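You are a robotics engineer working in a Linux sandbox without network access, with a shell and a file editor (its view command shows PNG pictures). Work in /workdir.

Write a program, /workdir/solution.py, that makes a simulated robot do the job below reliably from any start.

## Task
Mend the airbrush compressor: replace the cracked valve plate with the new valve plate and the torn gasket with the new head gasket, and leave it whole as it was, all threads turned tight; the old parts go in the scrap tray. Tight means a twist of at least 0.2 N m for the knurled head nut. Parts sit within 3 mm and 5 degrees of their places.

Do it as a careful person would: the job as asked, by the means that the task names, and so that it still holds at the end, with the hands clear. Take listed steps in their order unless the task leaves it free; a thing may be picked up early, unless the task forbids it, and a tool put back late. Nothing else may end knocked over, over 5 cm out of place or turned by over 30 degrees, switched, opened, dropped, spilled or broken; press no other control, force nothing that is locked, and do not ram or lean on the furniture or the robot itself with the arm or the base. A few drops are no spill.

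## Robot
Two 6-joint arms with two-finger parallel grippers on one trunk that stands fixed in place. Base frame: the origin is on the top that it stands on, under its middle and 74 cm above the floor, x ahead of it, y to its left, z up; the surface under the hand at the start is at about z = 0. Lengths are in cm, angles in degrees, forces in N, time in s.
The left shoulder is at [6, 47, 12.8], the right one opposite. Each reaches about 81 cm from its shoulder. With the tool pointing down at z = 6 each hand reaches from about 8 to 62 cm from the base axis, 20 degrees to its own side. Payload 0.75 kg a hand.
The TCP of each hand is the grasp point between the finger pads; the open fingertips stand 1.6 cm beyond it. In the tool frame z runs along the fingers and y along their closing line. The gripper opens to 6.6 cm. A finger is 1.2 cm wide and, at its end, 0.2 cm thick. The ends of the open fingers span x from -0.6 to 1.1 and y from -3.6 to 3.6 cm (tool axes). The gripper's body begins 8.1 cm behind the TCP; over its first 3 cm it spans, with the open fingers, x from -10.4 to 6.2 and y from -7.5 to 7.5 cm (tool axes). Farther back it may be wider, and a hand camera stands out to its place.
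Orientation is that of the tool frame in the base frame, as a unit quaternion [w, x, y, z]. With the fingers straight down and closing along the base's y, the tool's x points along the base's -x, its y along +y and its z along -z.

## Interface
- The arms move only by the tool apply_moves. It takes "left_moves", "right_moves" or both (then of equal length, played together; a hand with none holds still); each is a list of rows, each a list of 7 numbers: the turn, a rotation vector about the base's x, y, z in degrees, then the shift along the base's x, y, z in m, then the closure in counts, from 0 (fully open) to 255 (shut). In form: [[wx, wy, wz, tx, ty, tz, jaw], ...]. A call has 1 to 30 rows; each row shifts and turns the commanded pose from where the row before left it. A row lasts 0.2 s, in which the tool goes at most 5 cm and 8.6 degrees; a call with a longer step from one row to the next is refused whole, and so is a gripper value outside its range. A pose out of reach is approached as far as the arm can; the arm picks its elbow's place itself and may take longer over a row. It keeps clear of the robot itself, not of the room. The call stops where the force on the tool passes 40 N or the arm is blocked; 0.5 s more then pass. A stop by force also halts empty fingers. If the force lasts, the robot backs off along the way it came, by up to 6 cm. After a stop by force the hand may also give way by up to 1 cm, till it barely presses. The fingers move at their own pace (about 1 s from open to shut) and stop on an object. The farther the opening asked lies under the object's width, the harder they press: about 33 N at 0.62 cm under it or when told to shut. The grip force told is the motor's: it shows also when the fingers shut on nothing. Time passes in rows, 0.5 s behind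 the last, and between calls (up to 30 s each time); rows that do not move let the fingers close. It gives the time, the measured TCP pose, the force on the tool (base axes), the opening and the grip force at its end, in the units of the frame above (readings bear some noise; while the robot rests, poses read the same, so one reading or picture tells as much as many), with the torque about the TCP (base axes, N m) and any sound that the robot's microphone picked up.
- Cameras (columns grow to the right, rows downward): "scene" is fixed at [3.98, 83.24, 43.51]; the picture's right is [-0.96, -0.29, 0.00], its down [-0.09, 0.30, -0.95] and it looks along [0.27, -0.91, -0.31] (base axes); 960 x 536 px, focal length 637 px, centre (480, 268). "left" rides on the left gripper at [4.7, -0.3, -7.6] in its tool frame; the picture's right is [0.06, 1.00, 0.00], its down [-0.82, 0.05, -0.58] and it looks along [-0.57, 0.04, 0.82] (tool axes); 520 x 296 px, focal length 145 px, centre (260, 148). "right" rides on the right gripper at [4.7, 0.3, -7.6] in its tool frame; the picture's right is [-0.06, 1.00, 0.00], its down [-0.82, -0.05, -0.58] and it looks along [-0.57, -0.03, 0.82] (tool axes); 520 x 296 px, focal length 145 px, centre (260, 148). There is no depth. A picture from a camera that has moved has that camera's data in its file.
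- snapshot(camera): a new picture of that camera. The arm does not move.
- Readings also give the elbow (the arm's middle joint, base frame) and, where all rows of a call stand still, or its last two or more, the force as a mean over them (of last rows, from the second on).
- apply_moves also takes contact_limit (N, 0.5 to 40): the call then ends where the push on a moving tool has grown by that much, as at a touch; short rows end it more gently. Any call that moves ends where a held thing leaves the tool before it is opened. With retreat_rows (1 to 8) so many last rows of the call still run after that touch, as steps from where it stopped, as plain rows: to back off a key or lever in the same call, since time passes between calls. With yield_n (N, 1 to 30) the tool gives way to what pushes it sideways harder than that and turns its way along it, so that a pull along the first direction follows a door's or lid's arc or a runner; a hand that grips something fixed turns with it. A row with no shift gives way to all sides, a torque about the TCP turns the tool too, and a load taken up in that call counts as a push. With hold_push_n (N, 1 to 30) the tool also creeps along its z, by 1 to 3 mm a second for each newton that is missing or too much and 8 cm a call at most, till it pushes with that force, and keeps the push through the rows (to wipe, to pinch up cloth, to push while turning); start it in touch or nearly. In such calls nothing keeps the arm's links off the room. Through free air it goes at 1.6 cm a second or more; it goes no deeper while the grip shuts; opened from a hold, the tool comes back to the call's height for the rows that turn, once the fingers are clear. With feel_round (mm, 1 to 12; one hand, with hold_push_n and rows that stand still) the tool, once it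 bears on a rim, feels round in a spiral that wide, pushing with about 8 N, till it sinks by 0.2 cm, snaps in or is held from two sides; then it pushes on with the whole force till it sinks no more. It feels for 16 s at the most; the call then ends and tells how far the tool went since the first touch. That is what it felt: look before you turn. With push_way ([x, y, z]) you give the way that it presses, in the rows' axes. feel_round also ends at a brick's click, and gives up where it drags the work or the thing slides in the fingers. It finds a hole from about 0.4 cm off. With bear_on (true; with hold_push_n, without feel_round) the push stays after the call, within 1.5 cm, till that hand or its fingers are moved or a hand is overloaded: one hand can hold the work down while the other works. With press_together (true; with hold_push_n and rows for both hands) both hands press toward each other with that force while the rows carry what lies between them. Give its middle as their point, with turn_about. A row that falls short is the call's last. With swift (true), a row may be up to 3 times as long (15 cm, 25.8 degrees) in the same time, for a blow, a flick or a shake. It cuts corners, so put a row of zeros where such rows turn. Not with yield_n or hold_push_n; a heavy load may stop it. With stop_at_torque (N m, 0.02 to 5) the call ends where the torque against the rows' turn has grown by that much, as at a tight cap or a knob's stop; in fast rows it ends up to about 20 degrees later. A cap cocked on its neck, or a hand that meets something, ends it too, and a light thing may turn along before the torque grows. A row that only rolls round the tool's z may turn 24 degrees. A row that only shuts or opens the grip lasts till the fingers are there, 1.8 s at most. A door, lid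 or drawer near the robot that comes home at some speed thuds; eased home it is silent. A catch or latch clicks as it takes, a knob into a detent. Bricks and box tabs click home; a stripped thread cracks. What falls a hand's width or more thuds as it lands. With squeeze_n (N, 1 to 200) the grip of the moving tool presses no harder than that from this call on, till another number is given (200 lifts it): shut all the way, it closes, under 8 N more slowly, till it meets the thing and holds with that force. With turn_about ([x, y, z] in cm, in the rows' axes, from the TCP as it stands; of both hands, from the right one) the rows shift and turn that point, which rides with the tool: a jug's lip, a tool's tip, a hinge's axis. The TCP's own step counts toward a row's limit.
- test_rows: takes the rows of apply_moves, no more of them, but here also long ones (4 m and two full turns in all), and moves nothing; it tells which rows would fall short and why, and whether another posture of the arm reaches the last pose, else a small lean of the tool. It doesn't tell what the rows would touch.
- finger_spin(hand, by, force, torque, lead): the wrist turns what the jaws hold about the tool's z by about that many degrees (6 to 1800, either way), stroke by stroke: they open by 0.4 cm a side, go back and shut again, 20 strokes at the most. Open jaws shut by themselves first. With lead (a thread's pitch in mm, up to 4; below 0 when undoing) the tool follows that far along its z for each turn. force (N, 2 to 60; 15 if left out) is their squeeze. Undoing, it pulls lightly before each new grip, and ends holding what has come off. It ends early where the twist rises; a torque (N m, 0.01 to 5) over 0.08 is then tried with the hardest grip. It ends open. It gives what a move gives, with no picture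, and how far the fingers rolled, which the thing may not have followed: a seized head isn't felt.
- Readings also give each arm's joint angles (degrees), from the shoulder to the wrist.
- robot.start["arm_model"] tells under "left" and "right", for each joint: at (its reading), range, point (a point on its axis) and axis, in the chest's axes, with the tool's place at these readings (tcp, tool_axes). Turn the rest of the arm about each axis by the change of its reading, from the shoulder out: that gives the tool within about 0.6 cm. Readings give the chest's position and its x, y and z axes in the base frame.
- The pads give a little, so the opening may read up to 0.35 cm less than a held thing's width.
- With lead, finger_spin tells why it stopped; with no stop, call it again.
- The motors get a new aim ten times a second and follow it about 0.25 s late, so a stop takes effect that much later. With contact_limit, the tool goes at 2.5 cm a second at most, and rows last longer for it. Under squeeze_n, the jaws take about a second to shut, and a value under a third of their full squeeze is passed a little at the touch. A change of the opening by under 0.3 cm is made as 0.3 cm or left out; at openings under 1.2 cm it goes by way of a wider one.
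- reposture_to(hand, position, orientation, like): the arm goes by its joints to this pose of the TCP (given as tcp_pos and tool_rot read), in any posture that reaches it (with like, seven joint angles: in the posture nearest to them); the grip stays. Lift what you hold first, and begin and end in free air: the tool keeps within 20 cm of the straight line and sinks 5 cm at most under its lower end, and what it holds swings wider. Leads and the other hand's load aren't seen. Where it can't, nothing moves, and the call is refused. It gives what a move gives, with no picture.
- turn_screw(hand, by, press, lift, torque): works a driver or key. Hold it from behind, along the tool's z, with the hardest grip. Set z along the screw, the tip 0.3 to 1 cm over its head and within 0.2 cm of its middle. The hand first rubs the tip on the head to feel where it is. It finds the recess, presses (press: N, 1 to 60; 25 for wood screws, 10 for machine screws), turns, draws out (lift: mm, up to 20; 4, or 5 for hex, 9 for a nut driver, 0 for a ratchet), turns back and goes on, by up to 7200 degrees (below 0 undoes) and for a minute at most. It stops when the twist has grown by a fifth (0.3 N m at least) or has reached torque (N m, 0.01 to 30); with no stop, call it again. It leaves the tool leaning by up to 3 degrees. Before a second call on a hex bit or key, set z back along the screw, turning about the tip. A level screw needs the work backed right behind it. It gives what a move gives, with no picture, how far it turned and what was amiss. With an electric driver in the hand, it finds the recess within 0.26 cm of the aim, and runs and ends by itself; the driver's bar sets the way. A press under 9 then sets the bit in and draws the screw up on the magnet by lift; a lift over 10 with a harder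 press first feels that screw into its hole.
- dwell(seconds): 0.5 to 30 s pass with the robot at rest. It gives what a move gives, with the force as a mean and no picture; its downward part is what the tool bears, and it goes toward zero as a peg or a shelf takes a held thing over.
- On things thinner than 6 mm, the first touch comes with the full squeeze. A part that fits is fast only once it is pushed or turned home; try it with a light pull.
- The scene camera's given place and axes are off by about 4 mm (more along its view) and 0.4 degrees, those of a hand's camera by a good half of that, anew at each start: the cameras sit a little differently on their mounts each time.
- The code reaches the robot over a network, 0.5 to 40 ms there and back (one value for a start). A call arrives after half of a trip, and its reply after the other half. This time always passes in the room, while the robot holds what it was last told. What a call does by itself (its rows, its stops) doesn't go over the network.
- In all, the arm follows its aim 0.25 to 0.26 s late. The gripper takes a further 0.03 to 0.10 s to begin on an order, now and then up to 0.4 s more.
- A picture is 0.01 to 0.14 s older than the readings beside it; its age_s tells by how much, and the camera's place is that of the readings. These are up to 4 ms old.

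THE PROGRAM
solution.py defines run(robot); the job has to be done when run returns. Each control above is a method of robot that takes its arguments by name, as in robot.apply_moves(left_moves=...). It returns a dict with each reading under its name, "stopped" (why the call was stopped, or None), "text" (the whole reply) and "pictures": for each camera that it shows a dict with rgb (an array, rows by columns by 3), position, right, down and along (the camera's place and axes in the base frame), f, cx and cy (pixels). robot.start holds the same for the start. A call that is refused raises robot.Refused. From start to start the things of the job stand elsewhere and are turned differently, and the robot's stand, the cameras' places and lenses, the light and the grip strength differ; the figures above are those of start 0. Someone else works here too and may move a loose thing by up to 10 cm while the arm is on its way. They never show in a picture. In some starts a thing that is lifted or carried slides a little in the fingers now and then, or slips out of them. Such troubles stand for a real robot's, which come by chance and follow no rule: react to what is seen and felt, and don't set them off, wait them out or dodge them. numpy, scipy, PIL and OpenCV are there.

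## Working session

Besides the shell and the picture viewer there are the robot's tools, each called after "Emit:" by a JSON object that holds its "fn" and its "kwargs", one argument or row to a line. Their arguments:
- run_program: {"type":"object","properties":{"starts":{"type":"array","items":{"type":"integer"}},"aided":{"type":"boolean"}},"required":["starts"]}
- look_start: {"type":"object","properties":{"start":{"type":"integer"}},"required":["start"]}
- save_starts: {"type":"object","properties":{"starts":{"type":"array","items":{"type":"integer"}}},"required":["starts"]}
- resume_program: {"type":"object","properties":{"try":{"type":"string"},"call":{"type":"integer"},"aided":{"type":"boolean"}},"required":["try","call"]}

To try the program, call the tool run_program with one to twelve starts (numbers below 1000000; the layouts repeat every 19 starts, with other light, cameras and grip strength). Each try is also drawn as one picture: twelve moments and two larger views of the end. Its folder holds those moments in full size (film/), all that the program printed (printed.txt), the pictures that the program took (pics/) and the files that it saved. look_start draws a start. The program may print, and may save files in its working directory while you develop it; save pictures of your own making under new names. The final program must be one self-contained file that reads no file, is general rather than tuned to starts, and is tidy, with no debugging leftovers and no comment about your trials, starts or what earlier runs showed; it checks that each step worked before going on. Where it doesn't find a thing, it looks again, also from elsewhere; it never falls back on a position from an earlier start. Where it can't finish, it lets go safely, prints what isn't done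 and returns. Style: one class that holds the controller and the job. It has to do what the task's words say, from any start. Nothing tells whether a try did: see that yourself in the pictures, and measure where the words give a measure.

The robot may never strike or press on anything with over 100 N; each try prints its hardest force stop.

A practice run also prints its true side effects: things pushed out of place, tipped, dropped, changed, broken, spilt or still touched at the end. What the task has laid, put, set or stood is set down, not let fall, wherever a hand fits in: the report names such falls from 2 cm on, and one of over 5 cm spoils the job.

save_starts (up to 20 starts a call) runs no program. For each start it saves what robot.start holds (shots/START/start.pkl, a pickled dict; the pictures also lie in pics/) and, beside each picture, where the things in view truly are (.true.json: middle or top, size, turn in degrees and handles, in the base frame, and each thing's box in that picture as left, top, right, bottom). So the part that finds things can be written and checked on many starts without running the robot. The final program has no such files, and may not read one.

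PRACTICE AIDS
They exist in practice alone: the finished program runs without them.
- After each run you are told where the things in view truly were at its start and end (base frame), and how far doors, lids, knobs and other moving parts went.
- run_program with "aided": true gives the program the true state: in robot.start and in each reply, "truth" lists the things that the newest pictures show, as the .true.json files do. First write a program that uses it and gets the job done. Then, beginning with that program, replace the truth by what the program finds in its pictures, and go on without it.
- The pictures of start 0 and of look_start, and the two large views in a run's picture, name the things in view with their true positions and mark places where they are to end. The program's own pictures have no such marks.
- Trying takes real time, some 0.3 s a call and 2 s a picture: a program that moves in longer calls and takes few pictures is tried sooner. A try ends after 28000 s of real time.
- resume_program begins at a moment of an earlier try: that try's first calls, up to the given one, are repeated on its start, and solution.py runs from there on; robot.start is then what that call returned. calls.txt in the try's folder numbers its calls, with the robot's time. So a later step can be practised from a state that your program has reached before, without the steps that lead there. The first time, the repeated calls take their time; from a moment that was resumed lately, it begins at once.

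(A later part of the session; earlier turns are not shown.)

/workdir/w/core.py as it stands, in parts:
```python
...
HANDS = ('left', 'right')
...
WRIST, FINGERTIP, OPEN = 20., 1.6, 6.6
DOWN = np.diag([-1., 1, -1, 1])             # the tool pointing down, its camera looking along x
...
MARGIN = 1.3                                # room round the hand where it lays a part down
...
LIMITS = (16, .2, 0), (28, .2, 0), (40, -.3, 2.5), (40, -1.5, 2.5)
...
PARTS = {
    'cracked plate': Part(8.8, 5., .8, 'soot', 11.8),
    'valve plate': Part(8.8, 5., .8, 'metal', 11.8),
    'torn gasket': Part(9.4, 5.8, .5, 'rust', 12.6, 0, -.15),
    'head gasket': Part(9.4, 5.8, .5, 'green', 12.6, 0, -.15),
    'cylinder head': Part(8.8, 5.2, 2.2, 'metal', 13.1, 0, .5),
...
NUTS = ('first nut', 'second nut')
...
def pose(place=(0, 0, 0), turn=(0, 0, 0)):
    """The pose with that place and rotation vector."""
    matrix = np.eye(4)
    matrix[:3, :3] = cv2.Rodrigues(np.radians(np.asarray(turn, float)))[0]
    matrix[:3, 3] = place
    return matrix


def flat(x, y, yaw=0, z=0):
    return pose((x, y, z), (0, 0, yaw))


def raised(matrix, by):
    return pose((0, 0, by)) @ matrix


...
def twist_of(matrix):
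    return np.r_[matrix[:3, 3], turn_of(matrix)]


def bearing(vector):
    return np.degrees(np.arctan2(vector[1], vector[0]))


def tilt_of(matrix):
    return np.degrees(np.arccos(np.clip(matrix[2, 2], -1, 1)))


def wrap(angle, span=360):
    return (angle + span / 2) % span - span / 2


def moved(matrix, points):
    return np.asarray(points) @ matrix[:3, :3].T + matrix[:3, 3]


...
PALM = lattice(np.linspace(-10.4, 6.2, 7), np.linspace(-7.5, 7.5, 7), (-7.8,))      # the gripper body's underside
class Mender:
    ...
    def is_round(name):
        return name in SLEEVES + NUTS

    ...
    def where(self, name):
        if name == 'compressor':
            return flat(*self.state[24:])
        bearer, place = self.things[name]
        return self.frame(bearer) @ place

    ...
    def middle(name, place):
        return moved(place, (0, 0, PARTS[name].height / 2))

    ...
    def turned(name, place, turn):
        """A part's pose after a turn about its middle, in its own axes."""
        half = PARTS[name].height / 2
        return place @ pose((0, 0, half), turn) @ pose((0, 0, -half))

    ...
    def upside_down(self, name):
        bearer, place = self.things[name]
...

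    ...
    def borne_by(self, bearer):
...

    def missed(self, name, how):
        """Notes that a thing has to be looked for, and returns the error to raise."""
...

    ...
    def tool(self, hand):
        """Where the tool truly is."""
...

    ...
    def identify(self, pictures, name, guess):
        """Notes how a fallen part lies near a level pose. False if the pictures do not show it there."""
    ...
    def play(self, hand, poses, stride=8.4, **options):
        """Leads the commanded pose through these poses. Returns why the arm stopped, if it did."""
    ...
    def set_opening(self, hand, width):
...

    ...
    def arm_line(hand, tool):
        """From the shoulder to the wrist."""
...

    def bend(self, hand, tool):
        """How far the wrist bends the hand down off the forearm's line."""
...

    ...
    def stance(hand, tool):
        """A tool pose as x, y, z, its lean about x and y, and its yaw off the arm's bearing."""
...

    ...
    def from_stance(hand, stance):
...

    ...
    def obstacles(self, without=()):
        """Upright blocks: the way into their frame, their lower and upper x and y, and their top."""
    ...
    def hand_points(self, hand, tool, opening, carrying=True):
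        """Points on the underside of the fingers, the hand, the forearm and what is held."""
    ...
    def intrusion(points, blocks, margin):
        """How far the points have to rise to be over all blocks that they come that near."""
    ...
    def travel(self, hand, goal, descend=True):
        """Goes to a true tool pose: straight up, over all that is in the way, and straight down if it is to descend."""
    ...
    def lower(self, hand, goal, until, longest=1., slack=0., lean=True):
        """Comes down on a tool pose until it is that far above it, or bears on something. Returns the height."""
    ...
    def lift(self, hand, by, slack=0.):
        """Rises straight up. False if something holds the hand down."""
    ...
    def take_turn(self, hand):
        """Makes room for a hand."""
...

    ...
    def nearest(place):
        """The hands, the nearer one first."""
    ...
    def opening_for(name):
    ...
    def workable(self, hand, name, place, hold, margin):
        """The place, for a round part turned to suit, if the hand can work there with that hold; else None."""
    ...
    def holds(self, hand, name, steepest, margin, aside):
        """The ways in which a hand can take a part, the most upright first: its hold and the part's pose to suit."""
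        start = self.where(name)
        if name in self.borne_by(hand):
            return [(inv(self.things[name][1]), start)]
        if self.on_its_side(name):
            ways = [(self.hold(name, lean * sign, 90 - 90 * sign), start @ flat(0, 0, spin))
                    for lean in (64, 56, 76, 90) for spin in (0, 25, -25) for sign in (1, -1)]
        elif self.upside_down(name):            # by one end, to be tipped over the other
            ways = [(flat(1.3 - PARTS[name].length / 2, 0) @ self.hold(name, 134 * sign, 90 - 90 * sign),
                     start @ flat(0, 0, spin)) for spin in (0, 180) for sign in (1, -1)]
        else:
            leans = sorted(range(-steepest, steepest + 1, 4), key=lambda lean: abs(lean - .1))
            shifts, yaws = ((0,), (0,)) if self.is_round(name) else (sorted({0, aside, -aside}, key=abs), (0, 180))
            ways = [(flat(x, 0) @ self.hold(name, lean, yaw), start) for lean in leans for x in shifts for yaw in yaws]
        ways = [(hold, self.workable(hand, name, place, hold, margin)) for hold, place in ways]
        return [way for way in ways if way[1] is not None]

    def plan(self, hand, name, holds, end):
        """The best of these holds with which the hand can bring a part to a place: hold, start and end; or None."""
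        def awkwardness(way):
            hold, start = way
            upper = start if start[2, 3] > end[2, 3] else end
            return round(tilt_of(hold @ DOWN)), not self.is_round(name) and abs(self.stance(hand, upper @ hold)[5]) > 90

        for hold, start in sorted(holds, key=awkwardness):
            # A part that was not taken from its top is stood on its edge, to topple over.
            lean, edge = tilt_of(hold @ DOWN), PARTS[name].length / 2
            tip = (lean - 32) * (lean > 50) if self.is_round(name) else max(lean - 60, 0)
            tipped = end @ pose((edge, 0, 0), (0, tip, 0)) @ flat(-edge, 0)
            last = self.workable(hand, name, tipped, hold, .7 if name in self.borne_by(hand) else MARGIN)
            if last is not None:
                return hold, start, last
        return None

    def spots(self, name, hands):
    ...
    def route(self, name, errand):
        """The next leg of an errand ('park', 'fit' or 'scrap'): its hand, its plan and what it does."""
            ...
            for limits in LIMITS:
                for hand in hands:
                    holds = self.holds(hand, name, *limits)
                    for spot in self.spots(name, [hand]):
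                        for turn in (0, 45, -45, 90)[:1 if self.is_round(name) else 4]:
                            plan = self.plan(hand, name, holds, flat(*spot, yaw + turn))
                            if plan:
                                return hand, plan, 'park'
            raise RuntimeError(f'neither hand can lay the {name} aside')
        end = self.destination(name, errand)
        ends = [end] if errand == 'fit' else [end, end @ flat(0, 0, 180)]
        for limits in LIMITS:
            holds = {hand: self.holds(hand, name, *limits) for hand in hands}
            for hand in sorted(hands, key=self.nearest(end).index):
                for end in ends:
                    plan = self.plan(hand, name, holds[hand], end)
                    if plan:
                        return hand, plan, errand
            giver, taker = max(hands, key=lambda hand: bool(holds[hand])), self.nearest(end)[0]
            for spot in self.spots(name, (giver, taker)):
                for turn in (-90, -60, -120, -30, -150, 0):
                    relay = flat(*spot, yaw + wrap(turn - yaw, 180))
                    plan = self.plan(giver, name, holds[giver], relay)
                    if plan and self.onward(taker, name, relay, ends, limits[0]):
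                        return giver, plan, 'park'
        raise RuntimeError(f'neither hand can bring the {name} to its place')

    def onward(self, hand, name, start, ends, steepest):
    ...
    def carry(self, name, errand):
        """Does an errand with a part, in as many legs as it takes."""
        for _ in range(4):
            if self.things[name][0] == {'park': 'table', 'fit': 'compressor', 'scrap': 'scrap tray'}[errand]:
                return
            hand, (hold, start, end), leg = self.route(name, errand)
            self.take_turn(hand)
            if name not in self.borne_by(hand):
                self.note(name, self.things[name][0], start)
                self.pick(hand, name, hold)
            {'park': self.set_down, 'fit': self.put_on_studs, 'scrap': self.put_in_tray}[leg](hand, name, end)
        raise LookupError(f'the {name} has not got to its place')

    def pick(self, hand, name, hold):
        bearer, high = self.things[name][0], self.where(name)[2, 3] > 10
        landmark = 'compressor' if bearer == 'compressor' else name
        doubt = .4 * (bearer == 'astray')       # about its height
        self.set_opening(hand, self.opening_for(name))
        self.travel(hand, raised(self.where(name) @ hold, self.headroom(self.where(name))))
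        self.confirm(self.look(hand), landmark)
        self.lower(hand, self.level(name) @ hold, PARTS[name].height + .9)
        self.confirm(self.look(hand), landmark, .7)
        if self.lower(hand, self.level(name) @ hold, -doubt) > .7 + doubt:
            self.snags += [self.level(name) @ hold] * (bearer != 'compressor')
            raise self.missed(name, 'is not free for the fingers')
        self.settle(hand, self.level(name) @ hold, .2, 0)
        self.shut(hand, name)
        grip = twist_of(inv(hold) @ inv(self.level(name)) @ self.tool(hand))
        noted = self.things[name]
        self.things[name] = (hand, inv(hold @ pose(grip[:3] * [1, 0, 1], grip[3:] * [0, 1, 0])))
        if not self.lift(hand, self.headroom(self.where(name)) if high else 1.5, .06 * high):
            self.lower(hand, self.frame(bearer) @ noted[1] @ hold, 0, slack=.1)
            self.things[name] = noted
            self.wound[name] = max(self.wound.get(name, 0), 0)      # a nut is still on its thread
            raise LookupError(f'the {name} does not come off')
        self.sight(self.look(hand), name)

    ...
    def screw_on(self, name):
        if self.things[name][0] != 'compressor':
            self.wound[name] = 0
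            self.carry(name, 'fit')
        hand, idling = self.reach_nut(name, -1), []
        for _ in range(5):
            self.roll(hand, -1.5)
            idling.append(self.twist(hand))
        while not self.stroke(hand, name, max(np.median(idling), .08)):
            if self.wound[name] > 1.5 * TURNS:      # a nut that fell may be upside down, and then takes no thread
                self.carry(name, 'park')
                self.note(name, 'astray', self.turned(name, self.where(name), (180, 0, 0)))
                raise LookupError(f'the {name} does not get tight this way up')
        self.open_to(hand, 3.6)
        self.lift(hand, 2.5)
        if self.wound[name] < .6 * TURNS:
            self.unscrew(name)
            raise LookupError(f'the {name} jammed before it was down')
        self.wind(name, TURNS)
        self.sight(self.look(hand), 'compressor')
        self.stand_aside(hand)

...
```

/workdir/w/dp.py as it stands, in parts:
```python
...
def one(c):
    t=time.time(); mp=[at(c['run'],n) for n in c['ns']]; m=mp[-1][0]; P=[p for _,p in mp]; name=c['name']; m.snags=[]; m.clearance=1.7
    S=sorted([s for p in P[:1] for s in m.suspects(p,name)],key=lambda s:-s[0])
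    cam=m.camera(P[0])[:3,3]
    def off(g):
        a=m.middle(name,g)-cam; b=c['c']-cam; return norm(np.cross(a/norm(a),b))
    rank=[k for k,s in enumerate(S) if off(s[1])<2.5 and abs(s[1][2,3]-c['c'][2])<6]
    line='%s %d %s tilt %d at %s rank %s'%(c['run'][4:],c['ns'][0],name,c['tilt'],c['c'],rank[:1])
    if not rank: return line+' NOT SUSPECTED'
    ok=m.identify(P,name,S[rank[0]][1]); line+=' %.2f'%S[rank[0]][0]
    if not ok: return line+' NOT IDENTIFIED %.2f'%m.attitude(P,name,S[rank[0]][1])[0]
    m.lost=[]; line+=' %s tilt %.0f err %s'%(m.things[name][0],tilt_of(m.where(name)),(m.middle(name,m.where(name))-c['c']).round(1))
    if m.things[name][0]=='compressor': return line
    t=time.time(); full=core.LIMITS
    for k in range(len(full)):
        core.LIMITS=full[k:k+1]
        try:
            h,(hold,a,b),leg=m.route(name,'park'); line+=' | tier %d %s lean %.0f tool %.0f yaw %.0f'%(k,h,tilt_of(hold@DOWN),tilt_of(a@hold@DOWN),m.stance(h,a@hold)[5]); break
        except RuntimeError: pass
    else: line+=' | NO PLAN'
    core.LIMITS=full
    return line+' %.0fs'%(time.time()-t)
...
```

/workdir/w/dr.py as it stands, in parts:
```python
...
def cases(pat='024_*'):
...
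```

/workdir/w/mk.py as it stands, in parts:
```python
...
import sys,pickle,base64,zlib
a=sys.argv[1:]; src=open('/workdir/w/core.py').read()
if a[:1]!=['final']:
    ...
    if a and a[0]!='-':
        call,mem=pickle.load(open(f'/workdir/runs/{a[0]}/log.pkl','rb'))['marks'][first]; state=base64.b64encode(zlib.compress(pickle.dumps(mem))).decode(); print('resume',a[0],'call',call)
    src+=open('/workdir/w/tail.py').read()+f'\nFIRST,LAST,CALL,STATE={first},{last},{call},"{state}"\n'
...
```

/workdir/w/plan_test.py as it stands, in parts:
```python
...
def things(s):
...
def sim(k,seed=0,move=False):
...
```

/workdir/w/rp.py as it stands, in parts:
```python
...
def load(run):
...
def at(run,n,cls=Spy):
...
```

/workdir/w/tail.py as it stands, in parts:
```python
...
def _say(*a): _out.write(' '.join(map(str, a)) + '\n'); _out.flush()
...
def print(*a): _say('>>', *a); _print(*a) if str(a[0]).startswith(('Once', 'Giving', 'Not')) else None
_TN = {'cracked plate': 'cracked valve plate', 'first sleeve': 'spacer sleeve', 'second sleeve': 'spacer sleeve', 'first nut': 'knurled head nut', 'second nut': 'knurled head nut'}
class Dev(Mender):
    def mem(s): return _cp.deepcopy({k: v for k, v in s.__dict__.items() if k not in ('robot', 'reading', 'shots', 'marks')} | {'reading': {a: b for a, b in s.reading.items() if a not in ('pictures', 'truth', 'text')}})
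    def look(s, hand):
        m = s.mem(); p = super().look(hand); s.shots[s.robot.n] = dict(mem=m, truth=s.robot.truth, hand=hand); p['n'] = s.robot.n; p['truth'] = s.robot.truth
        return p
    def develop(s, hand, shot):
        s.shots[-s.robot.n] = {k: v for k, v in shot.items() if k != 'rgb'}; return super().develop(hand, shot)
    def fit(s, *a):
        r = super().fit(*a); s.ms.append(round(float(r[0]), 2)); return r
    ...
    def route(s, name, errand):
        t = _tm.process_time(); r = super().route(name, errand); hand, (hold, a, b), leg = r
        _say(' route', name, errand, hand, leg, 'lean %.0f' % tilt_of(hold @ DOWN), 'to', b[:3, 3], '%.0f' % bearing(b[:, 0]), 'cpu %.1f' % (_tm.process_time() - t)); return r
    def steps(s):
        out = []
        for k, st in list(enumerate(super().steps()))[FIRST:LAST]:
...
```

```bash
cd /workdir/w; cat > dq.py <<'E'
from dr import *
for c in cases():
    if (c['run'][-2:],c['ns'][0]) not in (('28',371),('24',645),('34',746)): continue
    mp=[at(c['run'],n) for n in c['ns']]; m=mp[-1][0]; P=[p for _,p in mp]; name=c['name']; m.snags=[]; m.clearance=1.7
    m.identify(P,name,flat(*c['c'][:2],c['yaw'],.3)); m.lost=[]; st=m.where(name)
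    print(c['run'],name,twist_of(inv(m.where('compressor'))@st),'x',st[:3,0],'y',st[:3,1])
    for hand in HANDS:
      for spin in (0,180):
        for sign in (1,-1):
            hold=flat(1.3-PARTS[name].length/2,0)@m.hold(name,134*sign,90-90*sign); tool=st@flat(0,0,spin)@hold
            pts=m.hand_points(hand,tool,m.opening_for(name),False)
            print(hand,spin,sign,'lean %.0f reach %.0f bend %.0f yaw %.0f palm %.1f'%(tilt_of(tool@DOWN),norm(m.arm_line(hand,raised(tool,4))),m.bend(hand,tool),m.stance(hand,tool)[5],moved(tool,PALM)[:,2].min()),[round(m.intrusion(pts,m.obstacles((name,)),g),1) for g in (.2,-.3,-1.5)])
    print([[len(m.holds(h,name,*l)) for l in LIMITS] for h in HANDS])
E
python3 dq.py; git -C /workdir status 2>/dev/null | head -2
```

```text
024_start24 valve plate [   7.22  -16.03    1.53  121.97 -100.44  -23.05] x [-0.92  0.4   0.  ] y [0.36 0.82 0.44]
left 0 1 lean 52 reach 60 bend 134 yaw 63 palm -3.1 [np.float64(18.8), np.float64(18.8), np.float64(17.7)]
left 0 -1 lean 52 reach 60 bend 134 yaw -117 palm -0.3 [np.float64(15.0), np.float64(15.0), np.float64(9.7)]
left 180 1 lean 51 reach 43 bend 65 yaw -131 palm -2.9 [np.float64(17.3), np.float64(17.3), np.float64(15.6)]
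left 180 -1 lean 51 reach 43 bend 65 yaw 49 palm -0.2 [np.float64(18.2), np.float64(16.4), np.float64(16.4)]
right 0 1 lean 52 reach 45 bend 30 yaw -89 palm -3.1 [np.float64(18.8), np.float64(18.8), np.float64(17.7)]
right 0 -1 lean 52 reach 45 bend 30 yaw 91 palm -0.3 [np.float64(15.0), np.float64(15.0), np.float64(9.7)]
right 180 1 lean 51 reach 55 bend 82 yaw 59 palm -2.9 [np.float64(17.3), np.float64(17.3), np.float64(15.6)]
right 180 -1 lean 51 reach 55 bend 82 yaw -121 palm -0.2 [np.float64(18.2), np.float64(16.4), np.float64(16.4)]
[[0, 0, 0, 0], [0, 0, 0, 0]]
024_start28 head cover [-18.82  -3.49   1.68 140.13 -93.06 -12.25] x [-0.63 -0.78 -0.01] y [-0.75  0.61  0.24]
left 0 1 lean 47 reach 29 bend 57 yaw 117 palm -1.3 [np.float64(2.9), np.float64(2.9), np.float64(2.3)]
left 0 -1 lean 47 reach 29 bend 57 yaw -63 palm 1.6 [np.float64(0.6), np.float64(0.6), np.float64(-0.0)]
left 180 1 lean 48 reach 44 bend 94 yaw -59 palm -1.7 [np.float64(-8.3), np.float64(-8.3), -inf]
left 180 -1 lean 48 reach 44 bend 94 yaw 121 palm 1.3 [np.float64(-1.0), np.float64(-1.0), np.float64(-3.0)]
right 0 1 lean 47 reach 84 bend 133 yaw -23 palm -1.3 [np.float64(2.9), np.float64(2.9), np.float64(2.3)]
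right 0 -1 lean 47 reach 84 bend 133 yaw 157 palm 1.6 [np.float64(0.6), np.float64(0.6), np.float64(-0.0)]
right 180 1 lean 48 reach 51 bend 15 yaw 142 palm -1.7 [np.float64(-8.3), np.float64(-8.3), -inf]
right 180 -1 lean 48 reach 51 bend 15 yaw -38 palm 1.3 [np.float64(-1.0), np.float64(-1.0), np.float64(-3.0)]
[[0, 0, 0, 0], [0, 0, 0, 0]]
024_start34 valve plate [ -0.99  10.08   1.46  11.77 -12.85   0.39] x [ 0.8  -0.56  0.22] y [0.52 0.83 0.2 ]
left 0 1 lean 145 reach 38 bend -150 yaw -24 palm -11.4 [np.float64(20.0), np.float64(18.5), np.float64(11.7)]
left 0 -1 lean 145 reach 38 bend -150 yaw 156 palm -13.7 [np.float64(20.7), np.float64(17.8), np.float64(13.4)]
left 180 1 lean 120 reach 66 bend -167 yaw -147 palm -9.0 [np.float64(19.4), np.float64(17.1), np.float64(11.7)]
left 180 -1 lean 120 reach 66 bend -167 yaw 33 palm -12.5 [np.float64(20.6), np.float64(18.3), np.float64(11.3)]
right 0 1 lean 145 reach 81 bend -133 yaw -138 palm -11.4 [np.float64(23.3), np.float64(23.2), np.float64(11.7)]
right 0 -1 lean 145 reach 81 bend -133 yaw 42 palm -13.7 [np.float64(23.3), np.float64(23.2), np.float64(13.4)]
right 180 1 lean 120 reach 75 bend -133 yaw 107 palm -9.0 [np.float64(19.4), np.float64(17.1), np.float64(11.7)]
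right 180 -1 lean 120 reach 75 bend -133 yaw -73 palm -12.5 [np.float64(20.6), np.float64(18.3), np.float64(11.3)]
[[0, 0, 0, 0], [0, 0, 0, 0]]
```

```bash
cd /workdir/w; python3 - <<'E'
s=open('core.py').read()
def rep(a,b,n=1):
    global s
    assert s.count(a)==n,(s.count(a),a)
    s=s.replace(a,b)
rep("""        elif self.upside_down(name):            # by one end, to be tipped over the other
""","""        elif self.upside_down(name) and steepest == LIMITS[0][0]:       # by one end, to be tipped over the other
""")
rep("""            ways = [(flat(x, 0) @ self.hold(name, lean, yaw), start) for lean in leans for x in shifts for yaw in yaws]
""","""            face = self.turned(name, np.eye(4), (180 * self.upside_down(name), 0, 0))
            ways = [(face @ flat(x, 0) @ self.hold(name, lean, yaw), start)
                    for lean in leans for x in shifts for yaw in yaws]
""")
rep("""            # A part that was not taken from its top is stood on its edge, to topple over.
            lean, edge = tilt_of(hold @ DOWN), PARTS[name].length / 2
            tip = (lean - 32) * (lean > 50) if self.is_round(name) else max(lean - 60, 0)
            tipped = end @ pose((edge, 0, 0), (0, tip, 0)) @ flat(-edge, 0)
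            last = self.workable(hand, name, tipped, hold, .7 if name in self.borne_by(hand) else MARGIN)
            if last is not None:
                return hold, start, last
        return None
""","""            last = self.workable(hand, name, self.laid(name, hold, end), hold, .7 if name in self.borne_by(hand) else MARGIN)
            if last is not None:
                return hold, start, last
        return None

    def laid(self, name, hold, place):
        \"\"\"How a part held in that way is let go: level, or stood on its edge so that it topples the right way up.\"\"\"
        lean, edge = tilt_of(hold @ DOWN), PARTS[name].length / 2
        if lean > 138:
            return self.turned(name, place, (180, 0, 0))
        tip = (lean > 50) * max(lean - (32 if self.is_round(name) else 60), 0)
        return place @ pose((edge, 0, 0), (0, tip, 0)) @ flat(-edge, 0)
""")
open('core.py','w').write(s)
E
awk 'length>125{print FILENAME": "FNR": "length}' core.py; python3 dp.py | grep -E "tilt 1[5-8][0-9]|NO PLAN"; cat > ft.py <<'E'
"""turn-over feasibility at the parking places"""
from plan_test import *
from multiprocessing import Pool
class Q(P):
    def set_down(s,hand,name,place,t=False):
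        super().set_down(hand,name,place,t)
        if name in NUTS+('head cover',):
            keep=s.things[name]; s.things[name]=('astray',s.turned(name,s.where(name),(180,0,0))); t=time.time()
            try:
                h,(hold,a,b),leg=s.route(name,'fit'); s.r.append('%s %s lean %.0f tip %.0f bend %.0f/%.0f yaw %.0f/%.0f %.0fs'%(name[-5:],h[0],tilt_of(hold@DOWN),tilt_of(b),s.bend(h,a@hold),s.bend(h,b@hold),s.stance(h,a@hold)[5],s.stance(h,b@hold)[5],time.time()-t))
            except RuntimeError as e: s.r.append(name+' NONE')
            s.things[name]=keep
import plan_test; plan_test.P=Q
def one(k):
    Q.r=[]; m=sim(k); return '%d %s %s'%(k,' | '.join(Q.r),[o for o in m.o if 'FAIL' in o])
if __name__=='__main__':
    for l in Pool(2).imap(one,range(19)): print(l)
E
time python3 ft.py
```

```text
start28 371 head cover tilt 167 at [15.9 20.8  1. ] rank [0] 0.74 astray tilt 166 err [0.3 0.  0.2] | NO PLAN 0s
start20 765 head gasket tilt 176 at [35.4 16.3  0.7] rank [0] 0.55 astray tilt 6 err [ 0.5 -0.9 -0.1] | tier 0 left lean 0 tool 6 yaw -81 0s
start21 753 head gasket tilt 180 at [ 33.7 -14.4   2.5] rank [0] 0.52 astray tilt 1 err [-0.2 -0.1 -0.1] | tier 2 right lean 0 tool 1 yaw 125 0s
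start34 116 first nut tilt 169 at [27.8  6.5 17. ] rank [2] 0.54 astray tilt 0 err [ 0.2 -0.1  0.1] | tier 0 left lean 4 tool 4 yaw 0 0s
start24 645 valve plate tilt 161 at [14.5  5.6  1.2] rank [0] 0.78 astray tilt 154 err [-0.4 -0.5 -0. ] | NO PLAN 0s
start34 746 valve plate tilt 15 at [35.7 16.3  1.7] rank [0] 0.54 astray tilt 17 err [ 0.4 -0.3  0.1] | NO PLAN 0s
start32 423 first sleeve tilt 180 at [23.7 -7.7  0.6] rank [0] 0.87 table tilt 0 err [0.1 0.2 0. ] | tier 0 right lean 12 tool 12 yaw -30 0s
0 t nut l lean 134 tip 102 bend 31/73 yaw 61/-60 0s | d nut r lean 134 tip 102 bend 31/21 yaw 61/-140 0s | cover l lean 134 tip 74 bend 89/83 yaw 143/96 0s []
1 t nut r lean 134 tip 102 bend 33/20 yaw -62/140 0s | d nut r lean 134 tip 102 bend 34/21 yaw 62/140 0s | cover r lean 180 tip 180 bend 46/45 yaw 6/6 0s []
2 t nut l lean 134 tip 102 bend 32/75 yaw 62/-60 0s | d nut r lean 134 tip 102 bend 31/21 yaw -62/140 0s | cover r lean 152 tip 180 bend 22/21 yaw -37/-37 0s []
3 t nut l lean 134 tip 102 bend 32/20 yaw 62/-140 0s | d nut r lean 134 tip 102 bend 31/73 yaw 62/60 0s | cover l lean 156 tip 180 bend 71/71 yaw 11/12 0s []
4 t nut r lean 134 tip 102 bend 31/77 yaw -61/60 0s | d nut r lean 134 tip 102 bend 31/88 yaw 61/0 0s | cover r lean 134 tip 74 bend 86/102 yaw -144/46 0s []
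5 t nut l lean 134 tip 102 bend 31/58 yaw 61/-90 0s | d nut r lean 134 tip 102 bend 31/21 yaw 61/140 0s | cover l lean 134 tip 74 bend 49/58 yaw -72/121 0s []
6 t nut l lean 134 tip 102 bend 32/20 yaw 62/140 0s | d nut r lean 134 tip 102 bend 31/73 yaw -62/60 0s | cover r lean 156 tip 180 bend 19/18 yaw 15/15 0s []
7 t nut l lean 134 tip 102 bend 31/21 yaw 61/140 0s | d nut l lean 134 tip 102 bend 31/20 yaw 62/140 0s | cover l lean 134 tip 74 bend 23/15 yaw -53/136 0s []
8 t nut l lean 134 tip 102 bend 31/21 yaw 61/-140 0s | d nut r lean 134 tip 102 bend 32/20 yaw 62/140 0s | cover l lean 134 tip 74 bend 88/84 yaw 142/94 0s []
9 t nut l lean 134 tip 102 bend 32/20 yaw 62/-140 0s | d nut l lean 134 tip 102 bend 35/21 yaw 62/140 0s | cover l lean 172 tip 180 bend 38/37 yaw 19/19 0s []
10 t nut l lean 134 tip 102 bend 32/74 yaw 62/-60 0s | d nut l lean 134 tip 102 bend 34/21 yaw 62/-140 0s | cover r lean 134 tip 74 bend 22/98 yaw 10/75 0s []
11 t nut l lean 134 tip 102 bend 32/20 yaw 62/-140 0s | d nut r lean 134 tip 102 bend 31/74 yaw 61/60 0s | cover l lean 172 tip 180 bend 38/37 yaw 9/10 0s []
12 t nut l lean 134 tip 102 bend 31/75 yaw 61/-60 0s | d nut r lean 134 tip 102 bend 32/20 yaw -62/140 0s | cover r lean 164 tip 180 bend 61/61 yaw -9/-10 0s []
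13 t nut r lean 134 tip 102 bend 31/59 yaw -61/90 0s | d nut r lean 134 tip 102 bend 33/71 yaw 62/60 0s | cover l lean 134 tip 74 bend 18/54 yaw -9/115 0s []
14 t nut r lean 134 tip 102 bend 31/21 yaw -61/140 0s | d nut r lean 134 tip 102 bend 32/20 yaw 62/140 0s | cover r lean 134 tip 74 bend 88/104 yaw -153/34 0s []
15 t nut l lean 134 tip 102 bend 34/55 yaw 62/-90 0s | d nut l lean 134 tip 102 bend 31/92 yaw -61/30 0s | cover l lean 134 tip 74 bend 84/88 yaw -137/-87 0s []
16 t nut l lean 134 tip 102 bend 31/21 yaw 61/140 0s | d nut r lean 134 tip 102 bend 31/20 yaw 62/140 0s | cover l lean 134 tip 74 bend 85/87 yaw 138/90 0s []
17 t nut l lean 134 tip 102 bend 31/22 yaw 61/140 0s | d nut l lean 134 tip 102 bend 31/21 yaw 62/140 0s | cover l lean 134 tip 74 bend 85/86 yaw 140/92 0s []
18 t nut l lean 134 tip 102 bend 32/71 yaw 62/-60 0s | d nut l lean 134 tip 102 bend 32/20 yaw 62/140 0s | cover r lean 134 tip 74 bend 16/109 yaw -8/55 0s []
real	0m7.747s
user	0m13.995s
sys	0m0.115s
```

```bash
cd /workdir/w; python3 - <<'E'
s=open('core.py').read()
def rep(a,b,n=1):
    global s
    assert s.count(a)==n,(s.count(a),a)
    s=s.replace(a,b)
rep("""        \"\"\"How a part held in that way is let go: level, or stood on its edge so that it topples the right way up.\"\"\"
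        lean, edge = tilt_of(hold @ DOWN), PARTS[name].length / 2
        if lean > 138:
            return self.turned(name, place, (180, 0, 0))
""","""        \"\"\"How a part held in that way is let go: level, or stood on its edge so that it topples the right way up.\"\"\"
        lean, edge = tilt_of(hold @ DOWN), PARTS[name].length / 2
        if lean > 138:          # it stays upside down for now, but is turned to offer its ends anew
            return self.turned(name, place @ flat(0, 0, 60), (180, 0, 0))
""")
open('core.py','w').write(s)
s=open('dp.py').read()
rep("core.LIMITS=full[k:k+1]","core.LIMITS=full[:k+1]")
open('dp.py','w').write(s)
s=open('ft.py').read()
rep("""            try:
                h,(hold""","""            for _ in range(5):
              try:
                h,(hold""")
rep("""            except RuntimeError as e: s.r.append(name+' NONE')
""","""                if tilt_of(b)<150: break
                s.things[name]=('astray',b)
              except RuntimeError as e: s.r.append(name+' NONE'); break
""")
rep("if name in NUTS+('head cover',):","if name in ('head cover',):")
open('ft.py','w').write(s)
E
python3 dp.py | grep -E "tilt 1[5-8][0-9]|NO PLAN"; python3 ft.py
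```

```text
start28 371 head cover tilt 167 at [15.9 20.8  1. ] rank [0] 0.74 astray tilt 166 err [0.3 0.  0.2] | tier 2 left lean 140 tool 41 yaw -62 0s
start20 765 head gasket tilt 176 at [35.4 16.3  0.7] rank [0] 0.55 astray tilt 6 err [ 0.5 -0.9 -0.1] | tier 0 left lean 0 tool 6 yaw -81 0s
start21 753 head gasket tilt 180 at [ 33.7 -14.4   2.5] rank [0] 0.52 astray tilt 1 err [-0.2 -0.1 -0.1] | tier 2 right lean 0 tool 1 yaw 125 0s
start34 116 first nut tilt 169 at [27.8  6.5 17. ] rank [2] 0.54 astray tilt 0 err [ 0.2 -0.1  0.1] | tier 0 left lean 4 tool 4 yaw 0 0s
start24 645 valve plate tilt 161 at [14.5  5.6  1.2] rank [0] 0.78 astray tilt 154 err [-0.4 -0.5 -0. ] | tier 3 left lean 152 tool 38 yaw -118 1s
start34 746 valve plate tilt 15 at [35.7 16.3  1.7] rank [0] 0.54 astray tilt 17 err [ 0.4 -0.3  0.1] | NO PLAN 1s
start32 423 first sleeve tilt 180 at [23.7 -7.7  0.6] rank [0] 0.87 table tilt 0 err [0.1 0.2 0. ] | tier 0 right lean 12 tool 12 yaw -30 0s
0 cover l lean 134 tip 74 bend 89/83 yaw 143/96 0s []
1 cover r lean 172 tip 180 bend 53/43 yaw 6/110 0s | cover r lean 134 tip 74 bend 58/73 yaw -82/115 0s []
2 cover r lean 160 tip 180 bend 29/25 yaw -36/24 0s | cover r lean 152 tip 180 bend 75/56 yaw 23/82 0s | cover r lean 134 tip 74 bend 72/88 yaw -106/87 0s []
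3 cover l lean 152 tip 180 bend 75/61 yaw 11/70 0s | cover l lean 134 tip 74 bend 55/67 yaw 82/-111 0s []
4 cover r lean 134 tip 74 bend 86/102 yaw -144/46 0s []
5 cover l lean 134 tip 74 bend 49/58 yaw -72/121 0s []
6 cover r lean 156 tip 180 bend 19/45 yaw 15/76 0s | cover r lean 152 tip 180 bend 45/74 yaw 76/136 0s | cover r lean 134 tip 74 bend 21/84 yaw -52/92 0s []
7 cover l lean 134 tip 74 bend 23/15 yaw -53/136 0s []
8 cover l lean 134 tip 74 bend 88/84 yaw 142/94 0s []
9 cover l lean 168 tip 180 bend 34/44 yaw 19/80 0s | cover l lean 134 tip 74 bend 62/77 yaw 91/-104 0s []
10 cover r lean 134 tip 74 bend 22/98 yaw 10/75 0s []
11 cover l lean 172 tip 180 bend 38/43 yaw 9/70 0s | cover l lean 134 tip 74 bend 56/69 yaw 81/-114 0s []
12 cover r lean 152 tip 180 bend 72/66 yaw -9/49 0s | cover r lean 134 tip 74 bend 84/101 yaw -138/53 0s []
13 cover l lean 134 tip 74 bend 18/54 yaw -9/115 0s []
14 cover r lean 134 tip 74 bend 88/104 yaw -153/34 0s []
15 cover l lean 134 tip 74 bend 84/88 yaw -137/-87 0s []
16 cover l lean 134 tip 74 bend 85/87 yaw 138/90 0s []
17 cover l lean 134 tip 74 bend 85/86 yaw 140/92 0s []
18 cover r lean 134 tip 74 bend 16/109 yaw -8/55 0s []
```

```bash
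cd /workdir/w; python3 - <<'E'
s=open('core.py').read()
def rep(a,b,n=1):
    global s
    assert s.count(a)==n,(s.count(a),a)
    s=s.replace(a,b)
rep("""            upper = start if start[2, 3] > end[2, 3] else end
            return round(tilt_of(hold @ DOWN)), not self.is_round(name) and abs(self.stance(hand, upper @ hold)[5]) > 90
""","""            upper = start if start[2, 3] > end[2, 3] else end
            backward = not self.is_round(name) and abs(self.stance(hand, upper @ hold)[5]) > 90
            return round(abs(wrap(tilt_of(hold @ DOWN), 180))), backward
""")
rep("""        \"\"\"The next leg of an errand ('park', 'fit' or 'scrap'): its hand, its plan and what it does.\"\"\"""",
"""        \"\"\"The next leg of an errand ('park', 'fit' or 'scrap'): its hand, its plan and what it does; or None.\"\"\"""")
rep("""            raise RuntimeError(f'neither hand can lay the {name} aside')
""","""            return None
""")
rep("""        raise RuntimeError(f'neither hand can bring the {name} to its place')
""","""        return None
""")
rep("""            hand, (hold, start, end), leg = self.route(name, errand)
            self.take_turn(hand)
""","""            route = self.route(name, errand)
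            if not route:
                self.draw_out(name)
                raise self.missed(name, 'had to be drawn into the open')
            hand, (hold, start, end), leg = route
            self.take_turn(hand)
""")
rep("""    def pick(self, hand, name, hold):
""","""    def draw_out(self, name):
        \"\"\"Draws a part that lies too near the compressor away from it, under the shut fingertips.\"\"\"
        top, frame = moved(self.where(name), (0, 0, PARTS[name].height * (not self.upside_down(name)))), self.where('compressor')
        along, across, height = moved(inv(frame), top)
        if self.things[name][0] not in ('table', 'astray') or abs(along) > 20 or abs(across) > 16 or height > 6:
            raise RuntimeError(f'neither hand can bring the {name} any further')
        away = np.sign(across) * frame[:3, 1]
        hand = self.nearest(pose(top + 15 * away))[0]
        tool = self.from_stance(hand, (*top, *np.cross([0, 0, 20], away)[:2], 0)) @ pose((0, 0, -FINGERTIP))
        self.take_turn(hand)
        self.set_opening(hand, .1)
        self.travel(hand, raised(tool, 3))
        self.lower(hand, tool, -1.5)
        self.play(hand, [pose(way * away - [0, 0, .8]) @ self.aim[hand] for way in np.linspace(0, 4.5, 10)])
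        self.lift(hand, 3)

    def pick(self, hand, name, hold):
""")
open('core.py','w').write(s)
s=open('tail.py').read()
rep("r = super().route(name, errand); hand, (hold, a, b), leg = r\n","r = super().route(name, errand)\n        if not r: _say(' route', name, errand, 'NONE'); return r\n        hand, (hold, a, b), leg = r\n")
rep("'%.0f' % bearing(b[:, 0]), 'cpu","'%.0f' % bearing(b[:, 0]), 'tip %.0f' % tilt_of(b), 'cpu")
open('tail.py','w').write(s)
s=open('mk.py').read()
rep("call,mem=pickle.load(open(f'/workdir/runs/{a[0]}/log.pkl','rb'))['marks'][first]; ","L=pickle.load(open(f'/workdir/runs/{a[0]}/log.pkl','rb')); call,mem=(int(a[3]),L['shots'][int(a[3])]['mem']) if len(a)>3 else L['marks'][first]; mem={k:v for k,v in mem.items() if k not in ('rng','done','old','ms','ct')}; ")
open('mk.py','w').write(s)
E
for r in 41 45 42; do echo == $r; grep -E "^DROP|identify|^>> " ../runs/025_start$r/trace.txt | cut -c1-170 | tail -22; done
```

```text
== 41
>> Once more: the cylinder head has slipped out of the fingers.
DROP 374 374 cylinder head | home from [-6.93  1.31 20.55] to [ 0.24  0.21 14.2 ] tilt 0 yaw -77.0 [27.7, 2.2, 14.2]
>> Once more: the cracked plate has slipped out of the fingers.
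DROP 521 521 cracked plate | home from [-0.15 -0.22 17.05] to [ 0.15  0.02 12.2 ] tilt 0 yaw -78.0 [27.6, 2.3, 12.2]
>> Once more: the cylinder head has slipped out of the fingers.
DROP 734 734 cylinder head | plain from [ 0.08 -0.01 20.73] to [0.6  8.71 1.1 ] tilt 0 yaw -70.0 [36.1, 3.8, 1.1]
  identify 740 cylinder head False 0.26 guess [27.47  2.47 19.  ]
  identify 740 cylinder head False 0.39 guess [27.47  2.47 13.1 ]
  identify 753 cylinder head True 0.85 guess [36.03  4.06  0.  ] table tilt 3 axis 132 ERR [ 0.03 -0.2   0.01] true [36.1, 3.8, 1.1] yaw -70.0 tilt 0
>> Giving up: neither hand can bring the cylinder head to its place.
== 45
>> Once more: the second sleeve has slipped out of the fingers.
DROP 267 267 second sleeve | plain from [ -6.8  -18.65   6.35] to [ -7.9  -22.21   0.6 ] tilt 0 yaw -155.0 [19.1, 27.6, 0.6]
  identify 280 second sleeve True 0.71 guess [18.46 27.42  0.  ] table tilt 0 axis 0 ERR [0.12 0.08 0.  ] true [19.1, 27.6, 0.6] yaw -155.0 tilt 0
>> Once more: the cylinder head has slipped out of the fingers.
DROP 355 355 cylinder head | home from [-0.14  0.03 21.23] to [-0.53  0.3  14.2 ] tilt 0 yaw -133.0 [30.8, 7.0, 14.2]
>> Once more: the cracked plate has moved.
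>> Once more: the cracked plate has slipped out of the fingers.
DROP 620 620 cracked plate | plain from [21.6  -7.86  1.38] to [21.62 -7.66  0.4 ] tilt 0 yaw -156.0 [10.0, -4.0, 0.4]
  identify 633 cracked plate True 0.74 guess [ 9.55 -4.1   0.  ] table tilt 1 axis 131 ERR [-0.06  0.05  0.12] true [10.0, -4.0, 0.4] yaw -156.0 tilt 0
>> Once more: the valve plate has slipped out of the fingers.
DROP 704 704 valve plate | ODD from [-0.23 -0.28 21.16] to [ -3.17 -15.64   1.1 ] tilt 163 yaw -155.0 [20.8, 19.7, 1.1]
  identify 710 valve plate False 0.22 guess [30.23  6.82 19.  ]
  identify 710 valve plate False 0.12 guess [30.23  6.82 11.8 ]
  identify 723 valve plate True 0.57 guess [19.99 19.67  0.  ] astray tilt 17 axis 115 ERR [0.03 0.04 0.19] true [20.8, 19.7, 1.1] yaw -155.0 tilt 163
>> Once more: the cylinder head has slipped out of the fingers.
DROP 924 924 cylinder head | ODD from [ 0.19 -0.01 20.67] to [ 0.12  0.2  20.1 ] tilt 0 yaw -133.0 [30.3, 6.6, 20.1]
  identify 930 cylinder head True 0.79 guess [30.23  6.82 19.  ] astray tilt 0 axis -43 ERR [-0.02 -0.05 -0.05] true [30.3, 6.6, 20.1] yaw -133.0 tilt 0
== 42
  identify 1121 second sleeve False 0.27 guess [38.18 -9.19 19.  ]
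  identify 1121 second sleeve False 0.20 guess [38.18 -9.19 16.3 ]
  identify 1134 second sleeve True 0.41 guess [ 17.23 -16.72   0.  ] astray tilt 90 axis -7 ERR [ 0.05 -0.09  0.1 ] true [17.8, -16.6, 0.7] yaw 78.0 tilt 90
>> Once more: the second sleeve has been left to topple.
  identify 1188 second sleeve True 0.69 guess [ 13.27 -23.56   0.  ] table tilt 0 axis 0 ERR [ 0.06 -0.03  0.  ] true [13.6, -23.5, 0.6] yaw -27.0 tilt 0
>> Once more: the first nut has slipped out of the fingers.
DROP 1287 1287 first nut | plain from [ 11.53 -15.16   1.18] to [ 11.51 -14.76   0.7 ] tilt 0 yaw 107.0 [22.7, -16.2, 0.7]
  identify 1300 first nut True 0.55 guess [ 22.29 -16.27   0.  ] table tilt 0 axis 0 ERR [-0.18 -0.04 -0.05] true [22.7, -16.2, 0.7] yaw 107.0 tilt 0
>> Once more: the second nut has slipped out of the fingers.
DROP 1567 1567 second nut | plain from [ 12.49 -22.66   1.31] to [ 12.99 -22.64   0.7 ] tilt 0 yaw -78.0 [14.8, -16.9, 0.7]
  identify 1580 second nut True 0.58 guess [ 14.51 -16.83   0.  ] table tilt 0 axis 0 ERR [-0.25  0.14 -0.05] true [14.8, -16.9, 0.7] yaw -78.0 tilt 0
>> Once more: the second nut has slipped out of the fingers.
  identify 1615 second nut True 0.55 guess [ 12.78 -29.15   0.  ] astray tilt 90 axis 166 ERR [-0.28  0.13  0.1 ] true [12.9, -29.3, 1.2] yaw -102.0 tilt 90
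>> Once more: the second nut has been left to topple.
  identify 1669 second nut True 0.59 guess [ 22.69 -15.4    0.  ] table tilt 0 axis 0 ERR [-0.13  0.05 -0.05] true [23.1, -15.5, 0.7] yaw -142.0 tilt 180
>> Once more: the second nut does not get tight.
>> Once more: the second nut does not get tight.
>> Once more: the second nut does not get tight.
>> Once more: the second nut does not get tight.
>> Once more: the second nut does not get tight.
>> Once more: the second nut does not get tight.
>> Once more: the second nut does not get tight.
```

```bash
cd /workdir/w; awk 'length>125{print FILENAME": "FNR": "length}' core.py; python3 mk.py 025_start41 11 12 753; sed -n 752,755p ../runs/025_start41/calls.txt | cut -c1-120
```

```text
core.py: 1240: 129
resume 025_start41 call 753
752 911.5 s apply_moves
753 911.5 s snapshot
```

Emit:
{"fn": "resume_program", "kwargs": {
  "try": "025_start41",
  "call": 753,
  "aided": true
}}

```text
start 41: the program crashed; ended at 939 s after 13 calls; force stops 0; side effects: none; picture: runs/026_start41/film.png
truly, at the start (base frame, cm): airbrush compressor middle [26.2, 1.9, 9.5], turned -78.0 degrees; valve plate middle [22.2, 25.9, 2.0], turned -86.0 degrees; head gasket middle [31.7, 26.6, 1.9], turned -86.0 degrees; cylinder head middle [27.7, 2.3, 14.2], turned -78.0 degrees; head cover middle [27.7, 2.3, 15.9], turned -78.0 degrees; spacer sleeve middle [27.1, 5.3, 16.9], turned -78.0 degrees; spacer sleeve middle [28.4, -0.8, 16.9], turned -78.0 degrees; knurled head nut middle [27.1, 5.3, 18.1], turned -78.0 degrees; knurled head nut middle [28.4, -0.8, 18.1], turned -78.0 degrees; cracked valve plate middle [27.7, 2.3, 12.2], turned -78.0 degrees; torn gasket middle [27.7, 2.3, 12.8], turned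 -78.0 degrees; scrap tray inside top [25.5, -28.1, 0.4], turned -82.0 degrees; spares board middle [27.0, 26.2, 0.8], turned -86.0 degrees; scrap tray middle [25.5, -28.1, 1.3], turned -82.0 degrees; compressor leaflet middle [56.7, -2.3, 13.3], turned -94.0 degrees
truly, at the end (base frame, cm): airbrush compressor middle [26.2, 1.9, 9.5], turned -78.0 degrees; valve plate middle [27.7, 2.2, 12.2], turned -78.0 degrees; head gasket middle [27.8, 2.2, 12.9], turned -78.0 degrees; cylinder head middle [36.1, 3.8, 1.1], turned -70.0 degrees; head cover middle [6.4, 21.3, 0.6], turned -78.0 degrees; spacer sleeve middle [12.3, 24.3, 0.6], turned -95.0 degrees; spacer sleeve middle [7.7, -16.1, 0.6], turned -26.0 degrees; knurled head nut middle [12.4, 16.9, 0.7], turned -112.0 degrees; knurled head nut middle [15.1, -16.3, 0.7], turned -5.0 degrees; cracked valve plate middle [21.8, -28.6, 0.8], turned 97.0 degrees; torn gasket middle [28.3, -27.9, 0.7], turned 97.0 degrees; scrap tray inside top [25.0, -28.2, 0.4], turned -82.0 degrees; polishing cloth middle [28.8, -52.4, 1.7], its own corners [[29.7, -53.3, 0.1], [34.2, -43.8, 0.1], [31.4, -45.2, 3.4], [21.4, -65.6, 0.1]], 26% lying open; compressor leaflet middle [56.7, -2.3, 13.3], turned -94.0 degrees; scrap tray middle [25.0, -28.2, 1.3], turned -82.0 degrees; spares board middle [26.8, 26.3, 0.8], turned -86.0 degrees
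name, start) for start in [guess] + starts), key=lambda fit: fit[0])
  File "solution.py", line 681, in <genexpr>
    return max((self.triangulate(pictures, name, start) for start in [guess] + starts), key=lambda fit: fit[0])
                ~~~~~~~~~~~~~~~~^^^^^^^^^^^^^^^^^^^^^^^
  File "solution.py", line 668, in triangulate
    match, seen, weights = self.fit(picture, model, start, others, expected, inv(spread))
                           ~~~~~~~~^^^^^^^^^^^^^^^^^^^^^^^^^^^^^^^^^^^^^^^^^^^^^^^^^^^^^^
  File "solution.py", line 1547, in fit
    r = super().fit(*a); s.ms.append(round(float(r[0]), 2)); return r
                         ^^^^
AttributeError: 'Dev' object has no attribute 'ms'

Traceback (most recent call last):
  File "solution.py", line 1620, in run
    _say('END', rob.n, m.reading['time'], m.state); m.dump(); _print('END', rob.n, m.reading['time'], 'last step', max(m.marks))
                                                                                                                   ~~~^^^^^^^^^
ValueError: max() iterable argument is empty
```

```bash
cd /workdir/w; sed -i 's/^class Dev(Mender):/class Dev(Mender):\n    ms = []/; s/max(m.marks))$/max(m.marks, default=-1))/' tail.py; python3 - <<'E'
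s=open('/workdir/w/core.py').read()
a="""        top, frame = moved(self.where(name), (0, 0, PARTS[name].height * (not self.upside_down(name)))), self.where('compressor')
"""
b="""        top, frame = self.middle(name, self.where(name)) + [0, 0, PARTS[name].height / 2], self.where('compressor')
"""
assert a in s; open('/workdir/w/core.py','w').write(s.replace(a,b))
E
python3 mk.py 025_start41 11 12 753
```

```text
resume 025_start41 call 753
```

Emit:
{"fn": "resume_program", "kwargs": {
  "try": "025_start41",
  "call": 753,
  "aided": true
}}

```text
start 41: the program ran to its end; ended at 1096 s after 144 calls; force stops 0; side effects: none; picture: runs/027_start41/film.png
truly, at the start (base frame, cm): airbrush compressor middle [26.2, 1.9, 9.5], turned -78.0 degrees; valve plate middle [22.2, 25.9, 2.0], turned -86.0 degrees; head gasket middle [31.7, 26.6, 1.9], turned -86.0 degrees; cylinder head middle [27.7, 2.3, 14.2], turned -78.0 degrees; head cover middle [27.7, 2.3, 15.9], turned -78.0 degrees; spacer sleeve middle [27.1, 5.3, 16.9], turned -78.0 degrees; spacer sleeve middle [28.4, -0.8, 16.9], turned -78.0 degrees; knurled head nut middle [27.1, 5.3, 18.1], turned -78.0 degrees; knurled head nut middle [28.4, -0.8, 18.1], turned -78.0 degrees; cracked valve plate middle [27.7, 2.3, 12.2], turned -78.0 degrees; torn gasket middle [27.7, 2.3, 12.8], turned -78.0 degrees; scrap tray inside top [25.5, -28.1, 0.4], turned -82.0 degrees; spares board middle [27.0, 26.2, 0.8], turned -86.0 degrees; scrap tray middle [25.5, -28.1, 1.3], turned -82.0 degrees; compressor leaflet middle [56.7, -2.3, 13.3], turned -94.0 degrees
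truly, at the end (base frame, cm): airbrush compressor middle [26.2, 1.9, 9.5], turned -78.0 degrees; valve plate middle [27.7, 2.2, 12.2], turned -78.0 degrees; head gasket middle [27.8, 2.2, 12.9], turned -78.0 degrees; cylinder head middle [27.6, 2.2, 14.2], turned -78.0 degrees; head cover middle [6.4, 21.3, 0.6], turned -78.0 degrees; spacer sleeve middle [12.3, 24.3, 0.6], turned -95.0 degrees; spacer sleeve middle [7.7, -16.1, 0.6], turned -26.0 degrees; knurled head nut middle [12.4, 16.9, 0.7], turned -112.0 degrees; knurled head nut middle [15.1, -16.3, 0.7], turned -5.0 degrees; cracked valve plate middle [21.8, -28.6, 0.8], turned 97.0 degrees; torn gasket middle [28.3, -27.9, 0.7], turned 97.0 degrees; scrap tray inside top [25.0, -28.2, 0.4], turned -82.0 degrees; polishing cloth middle [28.8, -52.4, 1.7], its own corners [[29.7, -53.3, 0.1], [34.2, -43.8, 0.1], [31.4, -45.2, 3.4], [21.4, -65.6, 0.1]], 26% lying open; scrap tray middle [25.0, -28.2, 1.3], turned -82.0 degrees; spares board middle [26.8, 26.3, 0.8], turned -86.0 degrees
Once more: the cylinder head had to be drawn into the open.
END 897 1095.6 last step 11
```

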